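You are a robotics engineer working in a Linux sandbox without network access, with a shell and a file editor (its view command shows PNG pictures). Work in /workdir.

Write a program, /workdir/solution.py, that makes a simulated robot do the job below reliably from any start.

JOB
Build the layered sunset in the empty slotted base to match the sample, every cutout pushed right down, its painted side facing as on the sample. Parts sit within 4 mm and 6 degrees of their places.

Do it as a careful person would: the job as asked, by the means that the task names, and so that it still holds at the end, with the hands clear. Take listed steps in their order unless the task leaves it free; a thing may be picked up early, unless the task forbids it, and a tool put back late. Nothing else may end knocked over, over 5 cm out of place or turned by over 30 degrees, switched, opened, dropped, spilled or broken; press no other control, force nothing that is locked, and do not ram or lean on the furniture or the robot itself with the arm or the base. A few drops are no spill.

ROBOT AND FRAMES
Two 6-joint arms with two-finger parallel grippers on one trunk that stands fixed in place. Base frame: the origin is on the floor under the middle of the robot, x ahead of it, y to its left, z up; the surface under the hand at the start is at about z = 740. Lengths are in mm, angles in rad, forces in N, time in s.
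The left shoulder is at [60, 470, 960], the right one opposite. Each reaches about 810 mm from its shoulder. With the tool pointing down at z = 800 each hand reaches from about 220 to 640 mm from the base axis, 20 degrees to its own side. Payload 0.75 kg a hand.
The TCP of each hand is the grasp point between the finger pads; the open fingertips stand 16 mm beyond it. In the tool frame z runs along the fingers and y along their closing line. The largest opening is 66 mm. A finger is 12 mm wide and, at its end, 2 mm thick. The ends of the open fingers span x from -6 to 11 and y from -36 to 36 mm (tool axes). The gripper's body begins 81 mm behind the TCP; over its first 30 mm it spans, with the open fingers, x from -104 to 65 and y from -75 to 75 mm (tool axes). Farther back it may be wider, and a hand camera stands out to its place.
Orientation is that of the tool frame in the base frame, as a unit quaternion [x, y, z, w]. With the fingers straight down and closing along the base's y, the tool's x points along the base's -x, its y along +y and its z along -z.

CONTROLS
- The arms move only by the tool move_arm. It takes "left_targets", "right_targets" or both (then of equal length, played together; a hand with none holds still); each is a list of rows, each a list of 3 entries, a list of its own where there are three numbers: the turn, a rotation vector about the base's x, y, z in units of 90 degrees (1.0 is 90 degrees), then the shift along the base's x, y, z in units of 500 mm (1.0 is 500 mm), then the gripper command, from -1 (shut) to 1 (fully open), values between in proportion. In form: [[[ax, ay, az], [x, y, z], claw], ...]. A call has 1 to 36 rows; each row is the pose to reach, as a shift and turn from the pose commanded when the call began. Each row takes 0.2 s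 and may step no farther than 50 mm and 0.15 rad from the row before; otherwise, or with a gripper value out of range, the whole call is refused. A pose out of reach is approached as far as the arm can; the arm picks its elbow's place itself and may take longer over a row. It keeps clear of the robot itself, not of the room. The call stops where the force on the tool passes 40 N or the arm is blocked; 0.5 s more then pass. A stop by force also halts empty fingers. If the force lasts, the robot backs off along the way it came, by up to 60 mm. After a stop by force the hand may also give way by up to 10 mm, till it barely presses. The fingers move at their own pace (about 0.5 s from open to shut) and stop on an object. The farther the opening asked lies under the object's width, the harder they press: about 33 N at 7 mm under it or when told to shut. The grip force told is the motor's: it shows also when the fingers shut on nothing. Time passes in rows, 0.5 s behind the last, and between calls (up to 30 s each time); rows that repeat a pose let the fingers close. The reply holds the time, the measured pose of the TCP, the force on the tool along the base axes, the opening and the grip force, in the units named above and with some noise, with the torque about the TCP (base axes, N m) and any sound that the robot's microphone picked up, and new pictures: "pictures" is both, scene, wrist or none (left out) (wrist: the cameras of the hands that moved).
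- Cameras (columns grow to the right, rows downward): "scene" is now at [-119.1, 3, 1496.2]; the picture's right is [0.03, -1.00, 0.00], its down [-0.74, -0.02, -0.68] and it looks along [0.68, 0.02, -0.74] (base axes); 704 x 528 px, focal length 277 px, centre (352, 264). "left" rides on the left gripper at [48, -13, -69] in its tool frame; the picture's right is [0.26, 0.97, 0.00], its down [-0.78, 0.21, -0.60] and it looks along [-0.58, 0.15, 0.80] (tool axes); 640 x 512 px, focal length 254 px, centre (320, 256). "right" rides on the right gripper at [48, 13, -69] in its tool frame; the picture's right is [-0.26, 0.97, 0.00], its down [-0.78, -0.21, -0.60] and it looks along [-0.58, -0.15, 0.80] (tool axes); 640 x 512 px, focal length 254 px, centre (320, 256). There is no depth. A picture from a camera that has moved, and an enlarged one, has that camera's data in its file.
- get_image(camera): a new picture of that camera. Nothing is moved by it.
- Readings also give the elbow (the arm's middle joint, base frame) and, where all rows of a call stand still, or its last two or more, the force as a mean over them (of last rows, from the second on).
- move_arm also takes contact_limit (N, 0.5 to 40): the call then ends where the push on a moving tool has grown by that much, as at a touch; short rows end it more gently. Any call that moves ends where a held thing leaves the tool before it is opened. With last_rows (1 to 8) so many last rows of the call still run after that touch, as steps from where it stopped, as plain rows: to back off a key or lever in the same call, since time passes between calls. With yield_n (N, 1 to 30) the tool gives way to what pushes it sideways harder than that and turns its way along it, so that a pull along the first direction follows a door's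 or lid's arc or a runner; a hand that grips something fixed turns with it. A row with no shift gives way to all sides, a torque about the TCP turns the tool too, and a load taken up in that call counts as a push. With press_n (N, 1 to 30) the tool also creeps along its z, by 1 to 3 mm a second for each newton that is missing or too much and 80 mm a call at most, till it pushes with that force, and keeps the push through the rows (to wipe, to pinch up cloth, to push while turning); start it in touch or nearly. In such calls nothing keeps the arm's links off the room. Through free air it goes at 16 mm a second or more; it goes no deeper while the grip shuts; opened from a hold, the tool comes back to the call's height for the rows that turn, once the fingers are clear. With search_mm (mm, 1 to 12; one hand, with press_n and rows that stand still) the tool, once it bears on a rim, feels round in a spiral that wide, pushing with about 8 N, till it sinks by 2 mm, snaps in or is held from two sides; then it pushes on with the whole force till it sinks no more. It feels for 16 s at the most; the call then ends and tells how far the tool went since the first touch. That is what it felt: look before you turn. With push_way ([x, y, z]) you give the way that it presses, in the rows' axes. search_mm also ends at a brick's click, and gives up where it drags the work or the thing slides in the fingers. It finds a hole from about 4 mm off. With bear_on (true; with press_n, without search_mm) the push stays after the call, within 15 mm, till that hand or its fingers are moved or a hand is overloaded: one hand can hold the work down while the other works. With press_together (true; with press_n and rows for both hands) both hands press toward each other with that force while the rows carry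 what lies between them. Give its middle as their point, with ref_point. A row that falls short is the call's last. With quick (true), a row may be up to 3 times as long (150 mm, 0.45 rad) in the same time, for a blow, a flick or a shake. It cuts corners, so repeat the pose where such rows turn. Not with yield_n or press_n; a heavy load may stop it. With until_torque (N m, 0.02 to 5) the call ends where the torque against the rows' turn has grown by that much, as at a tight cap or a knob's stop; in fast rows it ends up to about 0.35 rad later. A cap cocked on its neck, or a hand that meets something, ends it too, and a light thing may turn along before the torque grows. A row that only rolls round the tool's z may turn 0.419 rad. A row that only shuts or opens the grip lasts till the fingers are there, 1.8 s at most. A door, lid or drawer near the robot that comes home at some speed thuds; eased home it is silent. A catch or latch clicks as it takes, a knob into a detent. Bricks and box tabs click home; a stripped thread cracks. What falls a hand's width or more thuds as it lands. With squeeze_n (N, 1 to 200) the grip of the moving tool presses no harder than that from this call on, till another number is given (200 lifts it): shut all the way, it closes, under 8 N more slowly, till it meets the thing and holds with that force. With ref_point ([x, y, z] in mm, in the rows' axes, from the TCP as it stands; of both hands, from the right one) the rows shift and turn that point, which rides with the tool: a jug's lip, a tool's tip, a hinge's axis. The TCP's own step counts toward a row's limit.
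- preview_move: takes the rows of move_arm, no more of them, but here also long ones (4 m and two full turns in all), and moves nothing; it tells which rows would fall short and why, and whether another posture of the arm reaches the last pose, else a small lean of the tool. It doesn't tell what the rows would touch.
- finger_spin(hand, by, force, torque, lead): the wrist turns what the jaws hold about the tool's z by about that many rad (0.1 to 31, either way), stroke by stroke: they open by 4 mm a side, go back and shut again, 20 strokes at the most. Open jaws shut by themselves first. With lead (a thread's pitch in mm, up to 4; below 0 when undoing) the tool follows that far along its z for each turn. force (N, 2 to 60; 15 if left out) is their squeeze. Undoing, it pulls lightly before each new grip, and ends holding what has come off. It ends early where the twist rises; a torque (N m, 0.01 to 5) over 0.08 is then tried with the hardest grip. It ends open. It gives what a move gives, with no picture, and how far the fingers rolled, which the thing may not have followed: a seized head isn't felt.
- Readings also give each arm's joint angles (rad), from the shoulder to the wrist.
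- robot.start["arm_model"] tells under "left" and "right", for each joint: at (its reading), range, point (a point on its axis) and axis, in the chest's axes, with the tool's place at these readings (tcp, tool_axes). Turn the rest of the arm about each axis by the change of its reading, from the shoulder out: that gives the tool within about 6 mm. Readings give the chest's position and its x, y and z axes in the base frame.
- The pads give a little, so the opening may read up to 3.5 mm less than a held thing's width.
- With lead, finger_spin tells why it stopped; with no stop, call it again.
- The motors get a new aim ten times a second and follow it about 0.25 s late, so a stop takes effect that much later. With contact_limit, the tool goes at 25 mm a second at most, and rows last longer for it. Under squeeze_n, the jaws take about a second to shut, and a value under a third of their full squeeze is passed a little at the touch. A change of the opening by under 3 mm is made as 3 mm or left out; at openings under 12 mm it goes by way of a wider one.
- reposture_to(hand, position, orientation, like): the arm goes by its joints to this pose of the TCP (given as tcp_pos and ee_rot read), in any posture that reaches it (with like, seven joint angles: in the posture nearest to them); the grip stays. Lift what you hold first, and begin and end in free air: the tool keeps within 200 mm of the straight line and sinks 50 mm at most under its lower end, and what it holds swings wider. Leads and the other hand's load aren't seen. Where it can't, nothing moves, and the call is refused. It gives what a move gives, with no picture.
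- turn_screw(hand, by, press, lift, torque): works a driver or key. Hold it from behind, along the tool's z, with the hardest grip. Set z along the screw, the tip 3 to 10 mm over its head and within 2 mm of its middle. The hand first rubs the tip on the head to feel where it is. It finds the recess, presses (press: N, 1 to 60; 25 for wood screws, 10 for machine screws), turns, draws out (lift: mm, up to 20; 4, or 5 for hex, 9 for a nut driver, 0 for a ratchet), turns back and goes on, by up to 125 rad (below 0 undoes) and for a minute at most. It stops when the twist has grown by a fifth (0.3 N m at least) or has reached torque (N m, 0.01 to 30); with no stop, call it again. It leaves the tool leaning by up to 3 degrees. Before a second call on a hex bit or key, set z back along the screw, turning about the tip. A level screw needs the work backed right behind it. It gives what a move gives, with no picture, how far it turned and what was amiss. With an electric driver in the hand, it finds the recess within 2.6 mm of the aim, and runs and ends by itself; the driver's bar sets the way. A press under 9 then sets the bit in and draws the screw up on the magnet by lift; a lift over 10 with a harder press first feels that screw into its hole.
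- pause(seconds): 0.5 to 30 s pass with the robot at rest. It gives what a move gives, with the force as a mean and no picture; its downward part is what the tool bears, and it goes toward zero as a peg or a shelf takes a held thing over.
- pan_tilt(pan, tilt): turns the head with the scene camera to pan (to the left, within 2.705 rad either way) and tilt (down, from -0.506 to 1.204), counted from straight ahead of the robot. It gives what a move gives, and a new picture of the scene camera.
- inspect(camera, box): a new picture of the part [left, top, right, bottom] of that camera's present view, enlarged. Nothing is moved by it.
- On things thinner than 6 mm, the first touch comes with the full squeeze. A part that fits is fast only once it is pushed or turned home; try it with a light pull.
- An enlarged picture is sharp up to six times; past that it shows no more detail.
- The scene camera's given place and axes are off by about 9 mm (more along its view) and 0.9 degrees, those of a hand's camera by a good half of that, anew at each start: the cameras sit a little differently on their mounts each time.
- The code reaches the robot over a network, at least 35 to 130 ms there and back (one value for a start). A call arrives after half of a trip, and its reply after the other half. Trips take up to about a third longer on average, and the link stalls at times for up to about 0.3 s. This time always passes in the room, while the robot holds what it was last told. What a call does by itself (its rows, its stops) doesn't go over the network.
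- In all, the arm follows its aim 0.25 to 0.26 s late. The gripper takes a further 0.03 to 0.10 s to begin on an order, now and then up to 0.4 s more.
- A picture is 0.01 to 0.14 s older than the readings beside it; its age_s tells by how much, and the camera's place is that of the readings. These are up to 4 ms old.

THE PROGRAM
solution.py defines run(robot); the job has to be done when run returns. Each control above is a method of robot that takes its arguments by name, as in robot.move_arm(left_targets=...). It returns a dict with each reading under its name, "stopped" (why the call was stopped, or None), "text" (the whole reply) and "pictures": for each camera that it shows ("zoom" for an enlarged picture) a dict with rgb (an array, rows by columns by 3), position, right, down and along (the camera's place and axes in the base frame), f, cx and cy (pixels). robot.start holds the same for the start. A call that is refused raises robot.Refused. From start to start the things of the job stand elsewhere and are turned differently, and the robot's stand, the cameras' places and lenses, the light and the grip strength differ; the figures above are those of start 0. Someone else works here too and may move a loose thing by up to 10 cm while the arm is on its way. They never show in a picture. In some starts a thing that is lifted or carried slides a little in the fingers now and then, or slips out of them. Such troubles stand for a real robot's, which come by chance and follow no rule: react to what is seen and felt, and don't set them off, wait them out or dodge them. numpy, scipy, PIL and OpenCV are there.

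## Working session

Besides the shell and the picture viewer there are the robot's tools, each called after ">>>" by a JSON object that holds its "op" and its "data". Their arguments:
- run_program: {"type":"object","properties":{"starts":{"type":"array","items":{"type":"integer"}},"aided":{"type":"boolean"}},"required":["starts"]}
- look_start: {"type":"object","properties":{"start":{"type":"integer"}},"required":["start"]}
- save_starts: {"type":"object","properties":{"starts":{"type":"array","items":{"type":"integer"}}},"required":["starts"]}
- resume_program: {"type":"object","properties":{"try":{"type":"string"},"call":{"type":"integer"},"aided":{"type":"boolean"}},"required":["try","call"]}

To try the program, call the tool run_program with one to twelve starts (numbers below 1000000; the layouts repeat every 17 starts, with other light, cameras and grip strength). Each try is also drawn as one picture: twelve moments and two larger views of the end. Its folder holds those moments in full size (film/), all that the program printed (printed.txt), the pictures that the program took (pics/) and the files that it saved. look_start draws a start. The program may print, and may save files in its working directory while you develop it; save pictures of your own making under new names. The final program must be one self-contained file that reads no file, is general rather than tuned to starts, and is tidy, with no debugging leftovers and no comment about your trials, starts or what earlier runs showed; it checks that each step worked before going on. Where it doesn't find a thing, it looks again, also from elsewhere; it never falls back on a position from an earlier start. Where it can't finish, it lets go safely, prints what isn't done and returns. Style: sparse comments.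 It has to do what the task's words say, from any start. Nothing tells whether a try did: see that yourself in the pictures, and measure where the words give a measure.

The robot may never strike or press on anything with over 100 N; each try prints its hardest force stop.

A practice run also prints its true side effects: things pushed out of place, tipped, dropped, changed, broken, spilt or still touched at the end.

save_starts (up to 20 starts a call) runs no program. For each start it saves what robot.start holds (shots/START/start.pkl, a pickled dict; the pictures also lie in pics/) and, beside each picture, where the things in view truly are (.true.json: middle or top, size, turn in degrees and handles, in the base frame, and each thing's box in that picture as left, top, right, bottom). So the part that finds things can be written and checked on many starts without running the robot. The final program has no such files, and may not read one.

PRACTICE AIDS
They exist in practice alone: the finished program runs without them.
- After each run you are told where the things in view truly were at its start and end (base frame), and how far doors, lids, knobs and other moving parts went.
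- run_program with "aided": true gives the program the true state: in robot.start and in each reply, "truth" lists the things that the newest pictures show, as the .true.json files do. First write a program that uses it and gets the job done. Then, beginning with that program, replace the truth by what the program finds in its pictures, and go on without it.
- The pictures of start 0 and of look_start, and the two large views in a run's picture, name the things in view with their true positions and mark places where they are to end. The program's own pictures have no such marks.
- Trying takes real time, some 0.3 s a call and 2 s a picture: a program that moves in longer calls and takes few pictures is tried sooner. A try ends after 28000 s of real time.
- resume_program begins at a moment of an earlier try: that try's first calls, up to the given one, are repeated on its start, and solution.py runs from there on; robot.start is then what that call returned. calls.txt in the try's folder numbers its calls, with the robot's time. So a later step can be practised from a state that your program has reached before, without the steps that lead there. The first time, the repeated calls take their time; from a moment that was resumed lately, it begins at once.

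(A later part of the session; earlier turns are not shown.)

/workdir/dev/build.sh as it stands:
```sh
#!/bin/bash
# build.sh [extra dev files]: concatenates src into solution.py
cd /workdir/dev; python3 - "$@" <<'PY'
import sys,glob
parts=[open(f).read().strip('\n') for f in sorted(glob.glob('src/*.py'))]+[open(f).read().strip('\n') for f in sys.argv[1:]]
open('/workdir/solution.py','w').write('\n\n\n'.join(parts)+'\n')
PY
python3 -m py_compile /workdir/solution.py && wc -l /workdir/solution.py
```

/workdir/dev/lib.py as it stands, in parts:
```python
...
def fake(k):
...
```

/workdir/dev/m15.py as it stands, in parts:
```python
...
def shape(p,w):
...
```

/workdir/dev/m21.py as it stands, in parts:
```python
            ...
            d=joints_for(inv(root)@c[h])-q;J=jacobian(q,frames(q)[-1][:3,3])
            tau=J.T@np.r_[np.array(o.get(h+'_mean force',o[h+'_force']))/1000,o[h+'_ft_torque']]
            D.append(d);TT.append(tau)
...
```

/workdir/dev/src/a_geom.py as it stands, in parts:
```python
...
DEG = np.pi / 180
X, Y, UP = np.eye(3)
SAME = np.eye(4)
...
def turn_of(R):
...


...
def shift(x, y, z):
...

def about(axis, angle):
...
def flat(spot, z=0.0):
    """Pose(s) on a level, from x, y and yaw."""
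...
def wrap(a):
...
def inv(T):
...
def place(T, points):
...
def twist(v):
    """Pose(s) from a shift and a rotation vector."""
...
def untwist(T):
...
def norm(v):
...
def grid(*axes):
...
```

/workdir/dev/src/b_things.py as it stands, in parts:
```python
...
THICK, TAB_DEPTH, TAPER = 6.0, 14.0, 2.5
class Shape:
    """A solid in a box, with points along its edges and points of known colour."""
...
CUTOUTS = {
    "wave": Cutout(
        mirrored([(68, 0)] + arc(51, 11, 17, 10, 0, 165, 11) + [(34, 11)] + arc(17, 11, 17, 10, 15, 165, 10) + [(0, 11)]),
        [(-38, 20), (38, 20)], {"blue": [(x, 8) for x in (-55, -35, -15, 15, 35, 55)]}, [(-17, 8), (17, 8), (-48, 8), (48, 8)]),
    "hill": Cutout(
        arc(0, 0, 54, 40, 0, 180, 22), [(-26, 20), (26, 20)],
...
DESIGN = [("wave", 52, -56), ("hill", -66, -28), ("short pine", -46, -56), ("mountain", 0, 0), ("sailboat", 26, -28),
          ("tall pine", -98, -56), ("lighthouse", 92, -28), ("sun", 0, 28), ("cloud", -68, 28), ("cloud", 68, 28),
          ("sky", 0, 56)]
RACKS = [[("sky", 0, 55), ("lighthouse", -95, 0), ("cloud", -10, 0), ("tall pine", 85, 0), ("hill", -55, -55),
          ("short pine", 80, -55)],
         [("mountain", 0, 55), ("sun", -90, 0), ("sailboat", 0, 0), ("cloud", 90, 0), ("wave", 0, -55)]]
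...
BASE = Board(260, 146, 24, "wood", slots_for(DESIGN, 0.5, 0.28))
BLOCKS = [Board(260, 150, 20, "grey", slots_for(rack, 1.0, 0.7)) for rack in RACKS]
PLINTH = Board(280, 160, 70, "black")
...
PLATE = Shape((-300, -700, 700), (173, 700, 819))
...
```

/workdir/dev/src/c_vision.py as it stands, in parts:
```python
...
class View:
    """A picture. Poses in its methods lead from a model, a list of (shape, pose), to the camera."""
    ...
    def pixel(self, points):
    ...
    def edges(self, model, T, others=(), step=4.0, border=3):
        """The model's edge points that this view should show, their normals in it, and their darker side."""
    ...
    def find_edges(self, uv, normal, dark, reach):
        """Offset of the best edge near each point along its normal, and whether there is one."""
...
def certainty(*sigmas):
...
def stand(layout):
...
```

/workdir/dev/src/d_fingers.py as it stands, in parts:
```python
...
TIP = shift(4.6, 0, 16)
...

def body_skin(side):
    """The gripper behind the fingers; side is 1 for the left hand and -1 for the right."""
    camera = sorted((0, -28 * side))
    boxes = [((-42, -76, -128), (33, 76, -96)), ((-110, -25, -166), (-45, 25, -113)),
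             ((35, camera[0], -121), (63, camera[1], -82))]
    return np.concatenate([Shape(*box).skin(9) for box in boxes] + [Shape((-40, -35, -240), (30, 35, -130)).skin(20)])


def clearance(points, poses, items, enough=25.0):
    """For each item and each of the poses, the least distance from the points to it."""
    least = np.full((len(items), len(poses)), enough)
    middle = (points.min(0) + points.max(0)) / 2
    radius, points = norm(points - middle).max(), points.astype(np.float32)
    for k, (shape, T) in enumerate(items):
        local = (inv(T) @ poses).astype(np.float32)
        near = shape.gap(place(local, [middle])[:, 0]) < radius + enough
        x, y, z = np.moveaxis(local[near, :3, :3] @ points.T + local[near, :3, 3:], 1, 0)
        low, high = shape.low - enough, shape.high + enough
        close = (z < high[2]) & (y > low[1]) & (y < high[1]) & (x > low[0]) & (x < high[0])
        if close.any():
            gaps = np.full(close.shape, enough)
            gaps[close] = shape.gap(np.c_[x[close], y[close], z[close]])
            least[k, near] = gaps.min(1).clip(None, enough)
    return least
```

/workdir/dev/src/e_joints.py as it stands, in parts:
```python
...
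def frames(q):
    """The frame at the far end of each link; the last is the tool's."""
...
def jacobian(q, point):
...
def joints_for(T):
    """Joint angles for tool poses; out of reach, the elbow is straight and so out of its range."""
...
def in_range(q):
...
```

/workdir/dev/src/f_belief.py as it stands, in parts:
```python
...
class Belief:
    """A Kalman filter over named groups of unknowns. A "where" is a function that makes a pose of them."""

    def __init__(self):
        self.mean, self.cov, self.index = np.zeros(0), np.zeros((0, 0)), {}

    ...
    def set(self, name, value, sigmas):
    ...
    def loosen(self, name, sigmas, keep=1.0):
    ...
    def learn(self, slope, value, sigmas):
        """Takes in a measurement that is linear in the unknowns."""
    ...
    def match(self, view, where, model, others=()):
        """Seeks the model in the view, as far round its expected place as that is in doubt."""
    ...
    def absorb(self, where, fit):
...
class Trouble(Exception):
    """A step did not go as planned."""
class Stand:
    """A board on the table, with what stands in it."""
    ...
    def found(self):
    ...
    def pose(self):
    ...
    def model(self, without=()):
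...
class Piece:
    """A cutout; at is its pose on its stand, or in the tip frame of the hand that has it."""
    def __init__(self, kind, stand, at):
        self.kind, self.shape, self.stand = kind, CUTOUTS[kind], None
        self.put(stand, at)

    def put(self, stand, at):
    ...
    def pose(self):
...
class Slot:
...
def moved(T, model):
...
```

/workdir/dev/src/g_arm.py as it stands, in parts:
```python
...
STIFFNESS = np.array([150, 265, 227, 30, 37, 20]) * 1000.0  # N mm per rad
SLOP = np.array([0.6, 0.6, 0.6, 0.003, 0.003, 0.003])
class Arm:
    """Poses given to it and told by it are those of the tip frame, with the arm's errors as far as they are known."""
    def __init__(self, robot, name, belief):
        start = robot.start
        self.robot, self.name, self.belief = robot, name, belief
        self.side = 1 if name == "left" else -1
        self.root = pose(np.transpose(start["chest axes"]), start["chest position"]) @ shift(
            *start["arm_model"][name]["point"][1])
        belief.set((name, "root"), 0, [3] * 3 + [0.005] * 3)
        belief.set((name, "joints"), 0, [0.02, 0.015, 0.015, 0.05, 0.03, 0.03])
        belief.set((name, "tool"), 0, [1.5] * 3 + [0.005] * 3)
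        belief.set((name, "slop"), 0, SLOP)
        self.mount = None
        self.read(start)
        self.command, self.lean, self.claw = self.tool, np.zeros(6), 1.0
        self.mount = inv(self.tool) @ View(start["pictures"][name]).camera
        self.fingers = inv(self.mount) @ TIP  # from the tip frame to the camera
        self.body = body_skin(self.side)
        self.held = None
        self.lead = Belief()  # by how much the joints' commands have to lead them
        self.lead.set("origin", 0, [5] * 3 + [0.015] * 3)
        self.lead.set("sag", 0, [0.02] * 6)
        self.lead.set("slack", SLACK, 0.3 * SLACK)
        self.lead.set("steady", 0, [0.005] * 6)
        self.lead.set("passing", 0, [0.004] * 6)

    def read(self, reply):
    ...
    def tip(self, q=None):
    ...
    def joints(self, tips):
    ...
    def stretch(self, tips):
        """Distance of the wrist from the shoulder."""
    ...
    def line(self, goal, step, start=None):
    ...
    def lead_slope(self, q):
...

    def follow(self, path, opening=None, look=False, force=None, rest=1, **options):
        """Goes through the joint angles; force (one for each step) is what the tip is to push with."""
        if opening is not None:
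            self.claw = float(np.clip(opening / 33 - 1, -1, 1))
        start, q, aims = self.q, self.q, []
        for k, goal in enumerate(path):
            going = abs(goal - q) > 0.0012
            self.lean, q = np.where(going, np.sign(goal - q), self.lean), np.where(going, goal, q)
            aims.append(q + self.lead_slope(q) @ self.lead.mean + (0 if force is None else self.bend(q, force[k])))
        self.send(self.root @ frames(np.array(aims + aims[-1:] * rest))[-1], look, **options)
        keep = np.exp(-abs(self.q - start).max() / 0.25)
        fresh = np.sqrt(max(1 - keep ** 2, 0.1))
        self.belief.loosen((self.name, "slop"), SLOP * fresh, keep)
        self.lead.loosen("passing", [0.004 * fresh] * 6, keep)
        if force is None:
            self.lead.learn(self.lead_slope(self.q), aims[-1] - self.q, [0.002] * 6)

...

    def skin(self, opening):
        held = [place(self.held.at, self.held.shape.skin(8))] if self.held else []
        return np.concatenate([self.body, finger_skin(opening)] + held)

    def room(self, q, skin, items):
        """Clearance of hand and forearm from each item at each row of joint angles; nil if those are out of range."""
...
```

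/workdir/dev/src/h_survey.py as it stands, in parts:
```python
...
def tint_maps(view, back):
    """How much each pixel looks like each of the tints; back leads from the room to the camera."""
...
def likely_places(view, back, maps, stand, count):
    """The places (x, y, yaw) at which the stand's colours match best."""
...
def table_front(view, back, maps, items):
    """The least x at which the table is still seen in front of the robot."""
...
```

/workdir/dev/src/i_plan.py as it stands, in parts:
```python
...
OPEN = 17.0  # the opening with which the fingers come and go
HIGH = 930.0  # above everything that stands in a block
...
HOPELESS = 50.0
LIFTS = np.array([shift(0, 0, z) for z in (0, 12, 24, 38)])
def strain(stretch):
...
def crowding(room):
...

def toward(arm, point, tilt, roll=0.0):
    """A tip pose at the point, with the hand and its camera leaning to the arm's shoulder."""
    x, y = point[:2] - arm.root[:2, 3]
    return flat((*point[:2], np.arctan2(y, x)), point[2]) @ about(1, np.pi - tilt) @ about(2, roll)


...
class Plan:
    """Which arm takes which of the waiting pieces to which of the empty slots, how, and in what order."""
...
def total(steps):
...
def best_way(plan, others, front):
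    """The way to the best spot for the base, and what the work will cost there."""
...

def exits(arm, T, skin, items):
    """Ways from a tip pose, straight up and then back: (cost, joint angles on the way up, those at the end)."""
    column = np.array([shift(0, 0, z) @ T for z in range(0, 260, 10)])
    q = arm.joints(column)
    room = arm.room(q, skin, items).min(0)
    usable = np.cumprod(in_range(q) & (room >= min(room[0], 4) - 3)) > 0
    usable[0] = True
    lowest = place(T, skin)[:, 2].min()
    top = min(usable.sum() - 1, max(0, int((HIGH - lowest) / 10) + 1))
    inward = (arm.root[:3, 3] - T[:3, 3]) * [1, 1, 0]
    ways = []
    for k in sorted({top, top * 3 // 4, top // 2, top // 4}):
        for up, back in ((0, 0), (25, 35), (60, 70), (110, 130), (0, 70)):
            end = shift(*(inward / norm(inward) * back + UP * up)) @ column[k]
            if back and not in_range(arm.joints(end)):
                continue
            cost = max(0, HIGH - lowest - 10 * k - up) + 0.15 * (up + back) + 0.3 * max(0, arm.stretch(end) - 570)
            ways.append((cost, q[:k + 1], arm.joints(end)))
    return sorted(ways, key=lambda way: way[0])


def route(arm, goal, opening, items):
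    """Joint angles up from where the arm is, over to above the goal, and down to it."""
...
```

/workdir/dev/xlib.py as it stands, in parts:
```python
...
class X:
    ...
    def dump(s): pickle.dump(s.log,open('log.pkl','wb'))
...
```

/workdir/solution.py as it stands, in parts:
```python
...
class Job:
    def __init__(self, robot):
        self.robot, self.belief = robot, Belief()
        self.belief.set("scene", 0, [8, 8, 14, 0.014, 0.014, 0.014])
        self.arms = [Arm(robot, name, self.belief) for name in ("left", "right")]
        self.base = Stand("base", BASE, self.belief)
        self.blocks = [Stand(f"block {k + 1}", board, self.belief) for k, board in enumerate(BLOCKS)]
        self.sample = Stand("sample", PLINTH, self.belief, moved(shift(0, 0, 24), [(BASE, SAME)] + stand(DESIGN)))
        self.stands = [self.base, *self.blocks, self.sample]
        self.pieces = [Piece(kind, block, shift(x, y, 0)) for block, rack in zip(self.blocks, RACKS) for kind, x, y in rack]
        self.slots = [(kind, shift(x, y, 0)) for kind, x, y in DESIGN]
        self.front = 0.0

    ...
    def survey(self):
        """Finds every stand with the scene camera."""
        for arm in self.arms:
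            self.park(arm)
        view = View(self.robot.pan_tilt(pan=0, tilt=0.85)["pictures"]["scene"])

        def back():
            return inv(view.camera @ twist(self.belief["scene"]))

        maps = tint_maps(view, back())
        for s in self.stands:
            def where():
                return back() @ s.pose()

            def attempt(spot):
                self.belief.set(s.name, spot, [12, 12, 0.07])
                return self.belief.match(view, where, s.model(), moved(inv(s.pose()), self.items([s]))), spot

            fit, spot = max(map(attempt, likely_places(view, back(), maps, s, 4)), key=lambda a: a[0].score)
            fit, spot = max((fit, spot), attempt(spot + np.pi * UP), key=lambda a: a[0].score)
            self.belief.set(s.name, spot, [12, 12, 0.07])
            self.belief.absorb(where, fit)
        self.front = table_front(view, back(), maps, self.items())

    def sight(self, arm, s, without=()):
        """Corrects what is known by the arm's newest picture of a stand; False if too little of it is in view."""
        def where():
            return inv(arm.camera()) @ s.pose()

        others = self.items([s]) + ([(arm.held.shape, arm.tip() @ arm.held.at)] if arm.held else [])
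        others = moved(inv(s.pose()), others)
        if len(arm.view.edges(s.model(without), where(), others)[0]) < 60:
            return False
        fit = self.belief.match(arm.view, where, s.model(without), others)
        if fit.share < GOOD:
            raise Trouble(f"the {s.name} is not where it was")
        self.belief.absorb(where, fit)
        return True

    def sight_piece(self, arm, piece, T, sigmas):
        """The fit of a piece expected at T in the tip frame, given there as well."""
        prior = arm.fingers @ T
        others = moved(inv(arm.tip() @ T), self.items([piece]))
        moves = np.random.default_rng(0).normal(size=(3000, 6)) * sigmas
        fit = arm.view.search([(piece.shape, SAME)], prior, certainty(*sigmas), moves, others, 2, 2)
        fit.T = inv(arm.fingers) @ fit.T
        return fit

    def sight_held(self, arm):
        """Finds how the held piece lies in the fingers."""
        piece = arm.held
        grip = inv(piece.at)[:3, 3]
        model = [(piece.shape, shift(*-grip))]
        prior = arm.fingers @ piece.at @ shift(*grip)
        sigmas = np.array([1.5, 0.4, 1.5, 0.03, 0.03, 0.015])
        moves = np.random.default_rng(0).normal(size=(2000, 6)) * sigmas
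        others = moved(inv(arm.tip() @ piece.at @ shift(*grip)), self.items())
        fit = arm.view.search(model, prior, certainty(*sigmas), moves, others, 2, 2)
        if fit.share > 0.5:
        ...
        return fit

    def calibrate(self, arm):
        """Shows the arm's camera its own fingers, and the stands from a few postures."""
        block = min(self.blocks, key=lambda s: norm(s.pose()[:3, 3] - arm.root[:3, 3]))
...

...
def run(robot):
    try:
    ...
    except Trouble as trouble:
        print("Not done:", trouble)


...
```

```bash
cd /workdir/dev; cp -r src /workdir/dev/src_bak1; python3 - <<'E'
import re
def sub(f,a,b):
    s=open(f).read();assert s.count(a)==1,(f,a,s.count(a));open(f,'w').write(s.replace(a,b))
s=open('src/d_fingers.py').read()
a=s.index('def body_skin');b=s.index('def clearance')
s=s[:a]+'''def body_boxes(side):
    """The gripper behind the fingers; side is 1 for the left hand and -1 for the right."""
    camera = sorted((0, -28 * side))
    return [Shape((-42, -76, -128), (33, 76, -96)), Shape((-110, -25, -166), (-45, 25, -113)),
            Shape((35, camera[0], -121), (63, camera[1], -82)), Shape((-40, -35, -240), (30, 35, -130))]


'''+s[b:]
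open('src/d_fingers.py','w').write(s)

s=open('src/g_arm.py').read()
s=s.replace('''        self.body = body_skin(self.side)
''','''        self.boxes = body_boxes(self.side)
        self.body = np.concatenate([box.skin(step) for box, step in zip(self.boxes, (9, 9, 9, 20))])
''')
a=s.index('    def follow(');b=s.index('    def skin(')
s=s[:a]+'''    def aims(self, path, forces):
        """The joint commands that lead through the path while the tip pushes with the forces."""
        q, aims = self.q, []
        for goal, force in zip(path, np.broadcast_to(forces, (len(path), 3))):
            going = abs(goal - q) > 0.0012
            self.lean, q = np.where(going, np.sign(goal - q), self.lean), np.where(going, goal, q)
            bend = jacobian(q, (frames(q)[-1] @ TIP)[:3, 3])[:3].T @ force / STIFFNESS
            aims.append(q + self.lead_slope(q) @ self.lead.mean + bend)
        return np.array(aims + aims[-1:])

    def age(self, start):
        """What was learnt of the small errors at the start posture holds less at this one."""
        keep = np.exp(-abs(self.q - start).max() / 0.25)
        fresh = np.sqrt(max(1 - keep ** 2, 0.1))
        self.belief.loosen((self.name, "slop"), SLOP * fresh, keep)
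        self.lead.loosen("passing", [0.004 * fresh] * 6, keep)

    def set_opening(self, opening):
        if opening is not None:
            self.claw = float(np.clip(opening / 33 - 1, -1, 1))

    def follow(self, path, opening=None, look=False, force=None):
        """Goes through the joint angles; a force is given where the tip may touch something."""
        self.set_opening(opening)
        aims = self.aims(path, 0 if force is None else force)
        send({self: self.root @ frames(aims)[-1]}, look)
        if force is None:
            self.lead.learn(self.lead_slope(self.q), aims[-1] - self.q, [0.002] * 6)

    def go(self, goal, step=15, **options):
        self.follow(self.line(goal, step), **options)

    def stay(self, opening=None, look=False, rows=1):
        self.set_opening(opening)
        send({self: [self.command] * rows}, look)

    def items(self, tip=None):
        fingers = Shape((-35, -self.opening / 2 - 29, -96), (20, self.opening / 2 + 29, -40))
        return [(box, self.tip() if tip is None else tip) for box in self.boxes + [fingers]]

'''+s[b:]
s+='''

def send(orders, look):
    """Takes each of the arms through its list of tool poses, all at once."""
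    arms = list(orders)
    poses = [[arm.command for arm in arms]]
    for aims in zip(*orders.values()):
        last = poses[-1]
        ways = np.array([untwist(inv(a) @ b) for a, b in zip(last, aims)])
        count = 1 + int(max(norm(ways[:, :3]).max() / 48, norm(ways[:, 3:]).max() / 0.145))
        poses += [last @ twist(ways * k / count) for k in range(1, count + 1)]
    for k in range(1, len(poses), 36):
        batch = np.swapaxes(poses[k:k + 36], 0, 1)
        targets = {arm.name + "_targets": [[(turn_of(T[:3, :3] @ arm.command[:3, :3].T) * 2 / np.pi).tolist(),
                                            ((T[:3, 3] - arm.command[:3, 3]) / 500).tolist(), arm.claw] for T in rows]
                   for arm, rows in zip(arms, batch)}
        reply = arms[0].robot.move_arm(**targets, pictures="wrist" if look and k + 36 >= len(poses) else "none")
        for arm, rows in zip(arms, batch):
            start = arm.q
            arm.read(reply)
            arm.age(start)
            arm.command = rows[-1]
            if reply["stopped"]:
                arm.command, arm.lean = arm.tool, np.zeros(6)
                arm.lead.set("origin", 0, [5] * 3 + [0.015] * 3)
        if reply["stopped"]:
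            raise Trouble(f"a move was stopped: {reply['stopped']}")
'''
open('src/g_arm.py','w').write(s)

sub('src/f_belief.py','''        self.kind, self.shape, self.stand = kind, CUTOUTS[kind], None
''','''        self.kind, self.shape, self.stand = kind, CUTOUTS[kind], None
        self.home = stand, at
''')
sub('src/i_plan.py','''def exits(arm''','''def press_points(arms, stand, spots, items):
    """A tip pose on the stand for each arm, with which both can draw it through the spots."""
    poses, (x, y, _) = flat(spots, stand.board.top), stand.board.high - 17
    middle, options = poses[len(poses) // 2], []
    for arm in arms:
        holds, costs = [], []
        for px, py, tilt, swing in grid(np.linspace(-x, x, 5), [-y, 0, y], [0.2, 0.45, 0.7], [-0.7, 0, 0.7]):
            holds.append(inv(middle) @ toward(arm, place(middle, (px, py, 5 * np.sin(tilt))), tilt, swing))
            costs.append(2 * tilt ** 2 + swing ** 2)
        holds, skin = np.array(holds), arm.skin(OPEN)
        rooms = [arm.room(arm.joints(T @ lift @ holds), skin, items + moved(T, stand.model()[1:])).min(0)
                 for T in poses for lift in LIFTS[::3]]
        costs += crowding(np.min(rooms, 0) - 4) + strain(arm.stretch(poses[:, None] @ holds)).max(0)
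        options.append([(cost, hold) for cost, hold in zip(costs, holds) if cost < HOPELESS])

    def cost(pair):
        (first, a), (second, b) = pair
        return first + second + (300 / (1 + norm(a[:3, 3] - b[:3, 3]))) ** 2 + (norm(a[:2, 3] + b[:2, 3]) / 130) ** 2

    for (_, a), (_, b) in sorted(itertools.product(*options), key=cost)[:3000]:
        if norm(a[:3, 3] - b[:3, 3]) > 100 and clearance(arms[0].skin(OPEN), a[None], arms[1].items(b), 50.0).min() > 45:
            return a, b
    raise Trouble(f"the hands find no hold on the {stand.name}")


def exits(arm''')
sub('src/i_plan.py','''def toward(arm, point, tilt, roll=0.0):
    """A tip pose at the point, with the hand and its camera leaning to the arm's shoulder."""
    x, y = point[:2] - arm.root[:2, 3]
    return flat((*point[:2], np.arctan2(y, x)), point[2]) @ about(1, np.pi - tilt) @ about(2, roll)
''','''def toward(arm, point, tilt, swing):
    """A tip pose at the point, with the hand and its camera leaning about towards the arm's shoulder."""
    x, y = point[:2] - arm.root[:2, 3]
    return flat((*point[:2], np.arctan2(y, x) + swing), point[2]) @ about(1, np.pi - tilt)
''')
E
cat > src/j_job.py <<'E'
# ---------------------------------------------------------------- the job

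GOOD = 0.55  # the share of a model's edges that a true match shows at least
NUDGE = [0.5, 0.5, 0.005]  # how far a touch may shift a stand


class Job:
    def __init__(self, robot):
        self.robot, self.belief = robot, Belief()
        self.belief.set("scene", 0, [8, 8, 14, 0.014, 0.014, 0.014])
        self.arms = [Arm(robot, name, self.belief) for name in ("left", "right")]
        self.base = Stand("base", BASE, self.belief)
        self.blocks = [Stand(f"block {k + 1}", board, self.belief) for k, board in enumerate(BLOCKS)]
        self.sample = Stand("sample", PLINTH, self.belief, moved(shift(0, 0, 24), [(BASE, SAME)] + stand(DESIGN)))
        self.stands = [self.base, *self.blocks, self.sample]
        self.pieces = [Piece(kind, block, shift(x, y, 0)) for block, rack in zip(self.blocks, RACKS) for kind, x, y in rack]
        self.slots = [Slot(kind, shift(x, y, 0)) for kind, x, y in DESIGN]
        self.front, self.slides = 0.0, 0

    def items(self, without=()):
        return [(PLATE, SAME)] + [item for s in self.stands if s not in without for item in s.items(without)]

    def other(self, arm):
        return self.arms[arm is self.arms[0]]

    def plan(self):
        waiting = [p for p in self.pieces if p.stand in self.blocks]
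        slots = [s for s in self.slots if not s.piece]
        return Plan(self.arms, self.base, slots, waiting, self.items([self.base, *waiting]))

    # ---- looking

    def survey(self):
        """Finds every stand with the scene camera."""
        for arm in self.arms:
            self.park(arm)
        view = View(self.robot.pan_tilt(pan=0, tilt=0.85)["pictures"]["scene"])

        def back():
            return inv(view.camera @ twist(self.belief["scene"]))

        maps = tint_maps(view, back())
        for s in self.stands:
            def where():
                return back() @ s.pose()

            def attempt(spot):
                self.belief.set(s.name, spot, [12, 12, 0.07])
                return self.belief.match(view, where, s.model(), moved(inv(s.pose()), self.items([s]))), spot

            fit, spot = max(map(attempt, likely_places(view, back(), maps, s, 4)), key=lambda a: a[0].score)
            fit, spot = max((fit, spot), attempt(spot + np.pi * UP), key=lambda a: a[0].score)
            self.belief.set(s.name, spot, [12, 12, 0.07])
            self.belief.absorb(where, fit)
        self.front = table_front(view, back(), maps, self.items())

    def sight(self, arm, s, without=()):
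        """Corrects what is known by the arm's newest picture of a stand; False if too little of it is in view."""
        def where():
            return inv(arm.camera()) @ s.pose()

        others = self.items([s]) + self.other(arm).items() + ([(arm.held.shape, arm.tip() @ arm.held.at)] if arm.held else [])
        others = moved(inv(s.pose()), others)
        if len(arm.view.edges(s.model(without), where(), others)[0]) < 60:
            return False
        fit = self.belief.match(arm.view, where, s.model(without), others)
        if fit.share < GOOD:
            raise Trouble(f"the {s.name} is not where it was")
        self.belief.absorb(where, fit)
        return True

    def sight_piece(self, arm, piece, at, sigmas):
        """The fit of a piece expected at that pose in the tip frame, given there as well."""
        grip = shift(*inv(at)[:3, 3])
        others = moved(inv(arm.tip() @ at @ grip), self.items([piece]))
        moves = np.random.default_rng(0).normal(size=(3000, 6)) * sigmas
        fit = arm.view.search([(piece.shape, inv(grip))], arm.fingers @ at @ grip, certainty(*sigmas), moves, others, 2, 2)
        fit.T = inv(arm.fingers) @ fit.T @ inv(grip)
        return fit

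    def sight_held(self, arm):
        """Finds how the held piece lies in the fingers."""
        piece = arm.held
        if arm.opening < 3:
            raise Trouble(f"the {piece.kind} is no longer in the fingers")
        fit = self.sight_piece(arm, piece, piece.at, np.array([1.0, 0.3, 1.0, 0.015, 0.02, 0.01]))
        if fit.share < 0.75:
            slid = self.sight_piece(arm, piece, piece.at, np.array([5, 0.4, 6, 0.03, 0.12, 0.015]))
            fit = slid if slid.share > fit.share + 0.1 else fit
        if fit.share > 0.45:
            piece.at = fit.T
        return fit

    def calibrate(self, arm):
        """Shows the arm's camera its own fingers, and the stands from a few postures."""
        block = min(self.blocks, key=lambda s: norm(s.pose()[:3, 3] - arm.root[:3, 3]))
        shots, replies = [], []
        for s, swing, opening in ((self.base, 0.7, 66), (self.base, -0.7, 45), (block, -0.7, 30), (block, 0.7, OPEN)):
            point = np.r_[s.pose()[:2, 3], HIGH + 25]
            inward = (arm.root[:3, 3] - point) * [1, 1, 0]
            for back in range(60, 400, 20):
                goal = toward(arm, point + inward / norm(inward) * back, 0.25, 0) @ about(2, swing)
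                if arm.stretch(goal) < 550 and arm.room(arm.joints(goal[None]), arm.skin(66), self.items()).min() > 24:
                    break
            self.travel(arm, goal, opening, look=True)
            shots.append((View(arm.reply["pictures"][arm.name]), arm.opening))
            replies.append((s, arm.reply))
        fit = locate_fingers(shots, inv(arm.mount) @ TIP)
        if fit.share < 0.35:
            raise Trouble(f"the {arm.name} camera does not make out its fingers")
        arm.fingers = fit.T
        for s, reply in replies:
            arm.read(reply)
            self.belief.set((arm.name, "slop"), 0, SLOP)
            self.sight(arm, s)
        arm.calibrated = True

    # ---- moving

    def travel(self, arm, goal, opening=None, check=None, look=False):
        over, down = route(arm, goal, max(opening or 0, arm.opening), self.items() + self.other(arm).items())
        if check:
            arm.follow(over, opening, look=True)
            self.sight(arm, check)
            over = []
        arm.follow(over + down, opening, look=look)

    def park(self, arm):
        goal = shift(250, 470 * arm.side, 1090) @ about(1, np.pi)
        if norm(arm.tip()[:3, 3] - goal[:3, 3]) > 50:
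            self.travel(arm, goal)

    def slide(self, s, way):
        """Draws a stand over the table under the fingertips of both hands."""
        corners = [s.spot(), *way]
        spots = [corners[0]]
        for a, b in zip(corners, corners[1:]):
            spots += list(np.linspace(a, b, 2 + int(norm((b - a) * [1, 1, 150]) / 50))[1:])
        holds = press_points(self.arms, s, np.array(spots), self.items([s]))
        for arm, hold in zip(self.arms, holds):
            self.travel(arm, s.pose() @ shift(0, 0, 15) @ hold, OPEN, check=s, look=True)
            self.sight(arm, s)
        for arm, hold in zip(self.arms, holds):
            arm.go(s.pose() @ shift(0, 0, 3) @ hold, 6)
        try:
            for a, b in zip(spots[:1] + spots, spots):
                self.draw(s, holds, a, b)
        finally:
            for arm in self.arms:
                arm.go(shift(0, 0, 25) @ arm.tip(), 8, force=0)
        self.belief.loosen(s.name, [3, 3, 0.03])

    def draw(self, s, holds, a, b):
        orders, before = {}, np.array([arm.tip()[:2, 3] for arm in self.arms])
        for arm, hold in zip(self.arms, holds):
            tips = flat(np.linspace(a, b, 7)[1:], s.board.top) @ hold
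            way = tips[-1, :3, 3] - tips[0, :3, 3]
            orders[arm] = arm.root @ frames(arm.aims(arm.joints(tips), 6 * way / (norm(way) + 1) - 11 * UP))[-1]
        self.belief.loosen(s.name, [5, 5, 0.04])
        send(orders, True)
        after = np.array([arm.tip()[:2, 3] for arm in self.arms])
        turn = wrap(np.arctan2(*(after[1] - after[0])[::-1]) - np.arctan2(*(before[1] - before[0])[::-1]))
        T = flat((*after.mean(0), turn)) @ shift(*-before.mean(0), 0) @ s.pose()
        self.belief.set(s.name, (*T[:2, 3], s.spot()[2] + turn), [5, 5, 0.04])
        for arm in self.arms:
            self.sight(arm, s)
        if any(norm((inv(s.pose()) @ arm.tip() - hold)[:2, 3]) > 13 for arm, hold in zip(self.arms, holds)):
            raise Trouble(f"the fingers slid on the {s.name}")

    def fetch(self, arm, piece, hold):
        block = piece.stand
        for height in np.linspace(1, 0.3, 6) * (piece.shape.high[2] - hold[2, 3] + 6):
            if in_range(arm.joints(piece.pose() @ shift(0, 0, height) @ hold)):
                break
        self.travel(arm, piece.pose() @ shift(0, 0, height) @ hold, OPEN, check=block, look=True)
        self.sight(arm, block)
        arm.go(piece.pose() @ hold, 10, look=True)
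        self.sight(arm, block)
        for _ in range(3):
            miss = untwist(inv(piece.pose() @ hold) @ arm.tip())
            if abs(miss[1]) < 1.2 and norm(miss[:3]) < 3:
                break
            arm.go(piece.pose() @ hold, 10)
        arm.stay(0, look=True, rows=3)
        if not 3 < arm.opening < 8:
            width = arm.opening
            arm.stay(OPEN, rows=2)
            raise Trouble(f"the fingers shut on {width} mm, not on the {piece.kind}")
        grip = inv(piece.pose()) @ arm.tip()
        grip[1, 3] = 0
        piece.put(None, inv(grip))
        arm.held = piece
        self.sight_held(arm)
        arm.go(shift(0, 0, 22) @ arm.tip(), 4)
        self.belief.loosen(block.name, NUDGE)

    def insert(self, arm, s, at):
        """Sets the held piece into its place on a stand, and lets go of it."""
        piece = arm.held
        ends = np.array([(x, 0, 0) for x, _ in piece.shape.tabs])

        def aim(height):
            return s.pose() @ at @ shift(0, 0, TAB_DEPTH + height) @ inv(piece.at)

        def tabs():
            """Where the tabs' ends are, from the mouths of their slots."""
            return place(inv(s.pose() @ at) @ arm.tip() @ piece.at, ends - TAB_DEPTH * UP) - ends

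        def press(height, force=0):
            arm.go(aim(height), 2.5, look=True, force=force)
            self.belief.loosen(s.name, NUDGE)
            self.sight(arm, s)
            self.sight_held(arm)
            return tabs()[:, 2].max()

        self.travel(arm, aim(18), check=s, look=True)
        for attempt in range(16):
            self.sight(arm, s)
            self.sight_held(arm)
            for _ in range(3):
                arm.go(aim(4), 5)
                log("    HOVER", tabs().round(1).tolist())
                if abs(tabs()[:, :2] * [0.75, 1]).max() < 1.0:
                    break
                arm.go(aim(15), 6)
            if press(-7) < -3:
                break
            miss = tabs()[tabs()[:, 2].argmax()] * [1, 1, 0]
            if press(-7, -4 * miss / (norm(miss) + 0.3)) < -3:
                break
            arm.go(aim(16), 6, look=True)
        else:
            raise Trouble(f"the {piece.kind} does not go into its slot")
        for force in (5, 10, 16):
            if press(-TAB_DEPTH, -force * UP) < 1.2 - TAB_DEPTH:
                break
        arm.follow([arm.q], force=0)
        arm.stay(OPEN, rows=2)
        arm.held = None
        piece.put(s, at)
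        arm.go(shift(0, 0, 25) @ arm.tip(), 8, look=True)
        self.belief.loosen(s.name, NUDGE)
        self.sight(arm, s)
        self.sight_piece(arm, piece, inv(arm.tip()) @ piece.pose(), np.array([1, 1, 3, 0.03, 0.03, 0.02]))

    # ---- the whole

    def step(self):
        for arm in self.arms:
            if not arm.calibrated:
                self.park(self.other(arm))
                self.calibrate(arm)
        for arm in self.arms:
            if arm.held:
                piece = arm.held
                self.insert(arm, self.base, piece.slot.at)
                piece.slot.piece = piece
                return
        plan = self.plan()
        steps = plan.steps(self.base.pose())
        if self.slides < 8 and max(cost for cost, _, _ in steps) > (5 if self.slides == 0 else 12):
            way, cost = best_way(plan, self.stands[1:], max(190, self.front - 25))
            if cost < total(steps) - 8:
                self.slides += 1
                self.slide(self.base, way)
                return
        cost, grasps, hold = steps[0]
        if cost >= HOPELESS:
            raise Trouble("a cutout or its slot is out of reach")
        self.park(self.other(grasps.arm))
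        grasps.piece.slot = grasps.slot
        self.fetch(grasps.arm, grasps.piece, hold)

    def build(self):
        self.survey()
        for _ in range(6):
            try:
                while not all(slot.piece for slot in self.slots):
                    self.step()
                break
            except Trouble as trouble:
                print("Looking again:", trouble)
                if any(arm.held and arm.opening < 3 for arm in self.arms):
                    break
                self.survey()
        for arm in self.arms:
            self.park(arm)


def run(robot):
    try:
        Job(robot).build()
    except Trouble as trouble:
        print("Not done:", trouble)
E
sed -i 's/        self.held = None$/        self.held, self.calibrated = None, False/' src/g_arm.py
cat > dbg.py <<'E'
# ======== DEV HOOKS
import pickle,sys,time
np.set_printoptions(suppress=True,linewidth=200,precision=1)
_L=open('log.txt','w');_N=[0];_T0=time.process_time();_J=[None]
def log(*a): print(*a,file=_L,flush=True)
def u6(T):
    v=untwist(T);v[3:]/=DEG;return v
def _ov(v,model,T,others=(),img=None,col=(0,255,0)):
    im=cv2.resize(v.rgb,None,fx=1,fy=1) if img is None else img
    P,n,d=v.edges(model,T,others,4)
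    if len(P)==0: return im
    uv=v.pixel(place(T,P));off,found,st=v.find_edges(uv,n,d,1.5)
    for (a,b),ok in zip(uv,found&(abs(off)<.8)): cv2.circle(im,(int(a+.5),int(b+.5)),0,col if ok else (255,0,255),-1)
    return im
_search=View.search;_last=[None]
def search(v,model,prior,info,moves,others=(),*a):
    f=_search(v,model,prior,info,moves,others,*a);_last[0]=(f,u6(inv(prior)@f.T),len(moves))
    if v.f!=277 and len(v.rgb)!=528:
        if not hasattr(v,'im'):
            v.im=v.rgb.copy();v.n='%03d%s'%(_N[0],''.join(a.name[0] for a in _J[0].arms if a.view is v))
        _ov(v,model,f.T,others,v.im,(0,255,0) if len(model)>1 or isinstance(model[0][0],Board) else (0,255,255));cv2.imwrite('o%s.jpg'%v.n,v.im[:,:,::-1].clip(0,255).astype(np.uint8),[1,90])
    return f
View.search=search
def _wrap(cls,name,after=None,before=None):
    f=getattr(cls,name)
    def g(*a,**k):
        if before: before(*a,**k)
        r=None
        try:
            r=f(*a,**k);return r
        finally:
            if after: after(r,*a,**k)
    setattr(cls,name,g)
def _fit():
    if _last[0] is None: return 'none'
    f,d,n=_last[0];_last[0]=None;return '%.2f n%d %s'%(f.share,f.count,d)
_wrap(Job,'__init__',before=lambda j,r:_J.__setitem__(0,j))
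_wrap(Job,'sight',lambda r,j,arm,s,*a:log('   #%d sight'%_N[0],s.name,_fit()))
def _held(r,j,arm):
    p=arm.held;s=''
    if getattr(j,'_slot',None) is not None and p is not None:
        st,at=j._slot;e=np.array([(x,0,0) for x,_ in p.shape.tabs]);T=inv(st.pose()@at)@arm.tip()@p.at
        s=str((place(T,e-14*UP)-e).round(1).tolist())+' '+str(u6(T)[3:])
    log('   #%d TAB'%_N[0],s,'w',arm.opening,'F',arm.reply[arm.name+'_force'])
_wrap(Job,'sight_held',_held)
_wrap(Job,'sight_piece',lambda r,j,arm,p,*a:log('   #%d piece'%_N[0],p.kind,_fit()))
def _fetch(j,arm,p,hold):
    j._slot=None;log('FETCH',p.kind,arm.name,'hold',hold[:3,3],'z',hold[:3,2].round(2).tolist(),'D %.0f'%arm.stretch(p.pose()@hold),'cpu %.0f'%(time.process_time()-_T0))
_wrap(Job,'fetch',before=_fetch)
def _ins(j,arm,st,at):
    j._slot=st,at;log(' INSERT',arm.held.kind,'D %.0f'%arm.stretch(st.pose()@at@inv(arm.held.at)))
_wrap(Job,'insert',before=_ins)
_wrap(Job,'survey',lambda r,j:log('SURVEY',[(s.name,j.belief[s.name]/[1,1,DEG]) for s in j.stands if s.found()],j.front))
_wrap(Job,'slide',lambda r,j,s,way:log('SLID',s.spot()/[1,1,DEG]),lambda j,s,way:log('SLIDE',s.spot()/[1,1,DEG],'->',way[-1]/[1,1,DEG]))
_wrap(Job,'draw',lambda r,j,s,holds,a,b:log('  #%d draw lag'%_N[0],(s.spot()-b)/[1,1,DEG],*[(h[:2,3].round().tolist(),(inv(s.pose())@m.tip()-h)[:3,3].round(1).tolist(),m.reply[m.name+'_force']) for m,h in zip(j.arms,holds)]))
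def _fol(r,arm,path,*a,**k):
    log('  #%d %s n%d miss'%(_N[0],arm.name[0],len(path)),(arm.tip()[:3,3]-arm.tip(np.array(path[-1]))[:3,3]),((arm.q-path[-1])*1e3).round().astype(int),arm.lean.astype(int),arm.reply['stopped'] or '')
_wrap(Arm,'follow',_fol)
_D=[];_send=send
def send(orders,*a,**k):
    try: _send(orders,*a,**k)
    finally:
        for m in orders: _D.append((_N[0],m.name,joints_for(inv(m.root)@m.command),m.q,m.lean.copy(),m.reply[m.name+'_force'],m.reply[m.name+'_ft_torque'],m.held and m.held.kind))
        pickle.dump(_D,open('moves.pkl','wb'))
_lf=locate_fingers
def locate_fingers(shots,nom):
    f=_lf(shots,nom);log('FINGERS %.2f'%f.share,u6(inv(nom)@f.T));return f
_ti=Trouble.__init__
def _tr(s,*a): _ti(s,*a);log('TROUBLE #%d'%_N[0],*a)
Trouble.__init__=_tr
class _Robot:
    def __init__(s,r): s._r=r;s.start=r.start;s.Refused=r.Refused
    def __getattr__(s,n):
        def g(**k):
            _N[0]+=1;o=getattr(s._r,n)(**k)
            if 'microphone' in o['text'] or 'sound' in o['text'].lower(): log('   SOUND',[l for l in o['text'].split('\n') if 'sound' in l.lower() or 'microphone' in l])
            return o
        return g
_run=run
def run(robot):
    _run(_Robot(robot));j=_J[0];print('calls',_N[0],'cpu %.0f'%(time.process_time()-_T0),'placed',sum(bool(s.piece) for s in j.slots))
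E
./build.sh dbg.py
cat > m26.py <<'E'
from lib import *
for k in map(int,sys.argv[1:]):
    j=fake(k);P=j.plan();way,c=best_way(P,j.stands[1:],max(190,j.front-25));t=time.time()
    s=j.base;corners=[s.spot(),*way];spots=[corners[0]]
    for a,b in zip(corners,corners[1:]): spots+=list(np.linspace(a,b,2+int(norm((b-a)*[1,1,150])/50))[1:])
    try: H=press_points(j.arms,s,np.array(spots),j.items([s]))
    except Trouble as e: print(k,e);continue
    print(k,len(spots),[(h[:2,3].round().tolist(),round(np.arccos(-h[2,2])/DEG),round(a.stretch(flat(np.array(spots),764)@h).max())) for a,h in zip(j.arms,H)],'%.1f'%(time.time()-t),flush=True)
E
python3 m26.py $(seq 0 16)
```

```text
1531 /workdir/solution.py
0 5 [([-113.0, 56.0], 26, 443), ([56.0, -56.0], 11, 501)] 0.3
1 5 [([-113.0, 0.0], 11, 415), ([113.0, 0.0], 11, 524)] 0.3
2 5 [([-113.0, 56.0], 11, 411), ([113.0, -56.0], 40, 526)] 0.3
3 3 [([113.0, -56.0], 26, 467), ([-113.0, 56.0], 26, 486)] 0.3
4 3 [([-113.0, 0.0], 26, 503), ([56.0, 56.0], 26, 415)] 0.2
5 5 [([-56.0, -56.0], 26, 530), ([113.0, 56.0], 26, 484)] 0.2
6 3 [([113.0, 0.0], 40, 507), ([-113.0, -56.0], 26, 483)] 0.1
7 3 [([-113.0, -56.0], 11, 431), ([113.0, 56.0], 11, 455)] 0.1
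8 7 [([113.0, 0.0], 11, 551), ([-113.0, 0.0], 26, 494)] 0.3
9 5 [([56.0, 56.0], 26, 477), ([-113.0, 0.0], 11, 455)] 0.3
10 5 [([-113.0, 56.0], 11, 433), ([57.0, -56.0], 26, 457)] 0.3
11 5 [([113.0, 0.0], 11, 401), ([-113.0, 0.0], 11, 481)] 0.3
12 3 [([-113.0, -56.0], 11, 480), ([113.0, 56.0], 11, 445)] 0.3
13 5 [([-113.0, -56.0], 26, 493), ([113.0, 56.0], 26, 544)] 0.2
14 5 [([-56.0, -56.0], 26, 548), ([113.0, 56.0], 26, 450)] 0.2
15 the hands find no hold on the base
16 3 [([-113.0, -56.0], 11, 501), ([113.0, -0.0], 11, 407)] 0.2
```

>>> {"op": "run_program", "data": {"starts": [8,4], "aided": true}}

```text
start 8: the program crashed; ended at 63 s after 14 calls; force stops 0; side effects: none; picture: runs/018_start8/film.png
truly, at the start (base frame, mm): slotted base middle [529.0, -12.0, 752.0], turned 92.0 degrees; sky panel middle [561.0, 302.0, 828.0], turned -87.0 degrees; lighthouse cutout middle [502.0, 394.0, 793.0], turned -87.0 degrees; cloud cutout middle [506.0, 309.0, 804.0], turned -87.0 degrees; tall pine cutout middle [510.0, 214.0, 791.0], turned -87.0 degrees; hill cutout middle [449.0, 352.0, 773.0], turned -87.0 degrees; short pine cutout middle [455.0, 217.0, 779.0], turned -87.0 degrees; mountain cutout middle [467.0, -337.0, 788.0], turned -73.0 degrees; sun cutout middle [387.0, -267.0, 804.0], turned -73.0 degrees; sailboat cutout middle [414.0, -353.0, 788.0], turned -73.0 degrees; cloud cutout middle [441.0, -439.0, 804.0], turned -73.0 degrees; wave cutout middle [362.0, -370.0, 763.0], turned -73.0 degrees; drying block middle [506.0, 299.0, 750.0], turned -87.0 degrees; glued sunset sample middle [713.0, 64.0, 862.0], turned -92.0 degrees; drying block middle [414.0, -353.0, 750.0], turned -73.0 degrees
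truly, at the end (base frame, mm): slotted base middle [529.0, -12.0, 752.0], turned 92.0 degrees; sky panel middle [561.0, 302.0, 828.0], turned -87.0 degrees; lighthouse cutout middle [502.0, 394.0, 793.0], turned -87.0 degrees; cloud cutout middle [506.0, 309.0, 804.0], turned -87.0 degrees; tall pine cutout middle [510.0, 214.0, 791.0], turned -87.0 degrees; hill cutout middle [449.0, 352.0, 773.0], turned -87.0 degrees; short pine cutout middle [455.0, 217.0, 779.0], turned -87.0 degrees; mountain cutout middle [467.0, -337.0, 788.0], turned -73.0 degrees; sun cutout middle [387.0, -267.0, 804.0], turned -73.0 degrees; sailboat cutout middle [414.0, -353.0, 788.0], turned -73.0 degrees; cloud cutout middle [441.0, -439.0, 804.0], turned -73.0 degrees; wave cutout middle [362.0, -370.0, 763.0], turned -73.0 degrees; drying block middle [414.0, -353.0, 750.0], turned -73.0 degrees
Looking again: a cutout or its slot is out of reach
Traceback (most recent call last):
  File "solution.py", line 1433, in build
    self.step()
    ~~~~~~~~~^^
  File "solution.py", line 1423, in step
    raise Trouble("a cutout or its slot is out of reach")
<run_path>.Trouble: a cutout or its slot is out of reach

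During handling of the above exception, another exception occurred:

Traceback (most recent call last):
  File "solution.py", line 1531, in run
    _run(_Robot(robot));j=_J[0];print('calls',_N[0],'cpu %.0f'%(time.process_time()-_T0),'placed',sum(bool(s.piece) for s in j.slots))
    ~~~~^^^^^^^^^^^^^^^
  File "solution.py", line 1446, in run
    Job(robot).build()
    ~~~~~~~~~~~~~~~~^^
  File "solution.py", line 1439, in build
    self.survey()
    ~~~~~~~~~~~^^
  File "solution.py", line 1480, in g
    r=f(*a,**k);return r
  File "solution.py", line 1208, in survey
    self.belief.absorb(where, fit)
    ~~~~~~~~~~~~~~~~~~^^^^^^^^^^^^
  File "solution.py", line 641, in absorb
    after = np.linalg.inv(np.linalg.inv(cov) + fit.info * min(1, 100 / fit.count))
                                                                 ~~~~^~~~~~~~~~~
ZeroDivisionError: division by zero

start 4: the program ran to its end; ended at 561 s after 224 calls; force stops 0; side effects: none; picture: runs/018_start4/film.png
truly, at the start (base frame, mm): slotted base middle [336.0, 46.0, 752.0], turned -179.0 degrees; sky panel middle [479.0, 273.0, 828.0], turned -107.0 degrees; lighthouse cutout middle [455.0, 381.0, 793.0], turned -107.0 degrees; cloud cutout middle [430.0, 299.0, 804.0], turned -107.0 degrees; tall pine cutout middle [401.0, 209.0, 791.0], turned -107.0 degrees; hill cutout middle [391.0, 359.0, 773.0], turned -107.0 degrees; short pine cutout middle [350.0, 230.0, 779.0], turned -107.0 degrees; mountain cutout middle [422.0, -211.0, 788.0], turned -73.0 degrees; sun cutout middle [343.0, -141.0, 804.0], turned -73.0 degrees; sailboat cutout middle [369.0, -227.0, 788.0], turned -73.0 degrees; cloud cutout middle [396.0, -313.0, 804.0], turned -73.0 degrees;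 wave cutout middle [317.0, -243.0, 763.0], turned -73.0 degrees; drying block middle [427.0, 290.0, 750.0], turned -107.0 degrees; drying block middle [369.0, -227.0, 750.0], turned -73.0 degrees; glued sunset sample middle [639.0, -31.0, 862.0], turned -92.0 degrees
truly, at the end (base frame, mm): slotted base middle [336.0, 46.0, 752.0], turned -179.0 degrees; sky panel middle [337.0, -10.0, 832.0], turned -179.0 degrees; lighthouse cutout middle [244.0, 72.0, 797.0], turned -179.0 degrees; cloud cutout middle [405.0, 19.0, 808.0], turned -179.0 degrees; tall pine cutout middle [433.0, 104.0, 795.0], turned -179.0 degrees; hill cutout middle [401.0, 75.0, 777.0], turned -179.0 degrees; short pine cutout middle [381.0, 103.0, 783.0], turned -179.0 degrees; mountain cutout middle [336.0, 46.0, 792.0], turned -178.0 degrees; sun cutout middle [337.0, 17.0, 808.0], turned -179.0 degrees; sailboat cutout middle [310.0, 73.0, 792.0], turned -179.0 degrees; cloud cutout middle [269.0, 16.0, 808.0], turned -179.0 degrees; wave cutout middle [283.0, 100.0, 767.0], turned -179.0 degrees; drying block middle [426.0, 291.0, 750.0], turned -108.0 degrees; drying block middle [367.0, -228.0, 750.0], turned -74.0 degrees
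calls 224 cpu 75 placed 11
```

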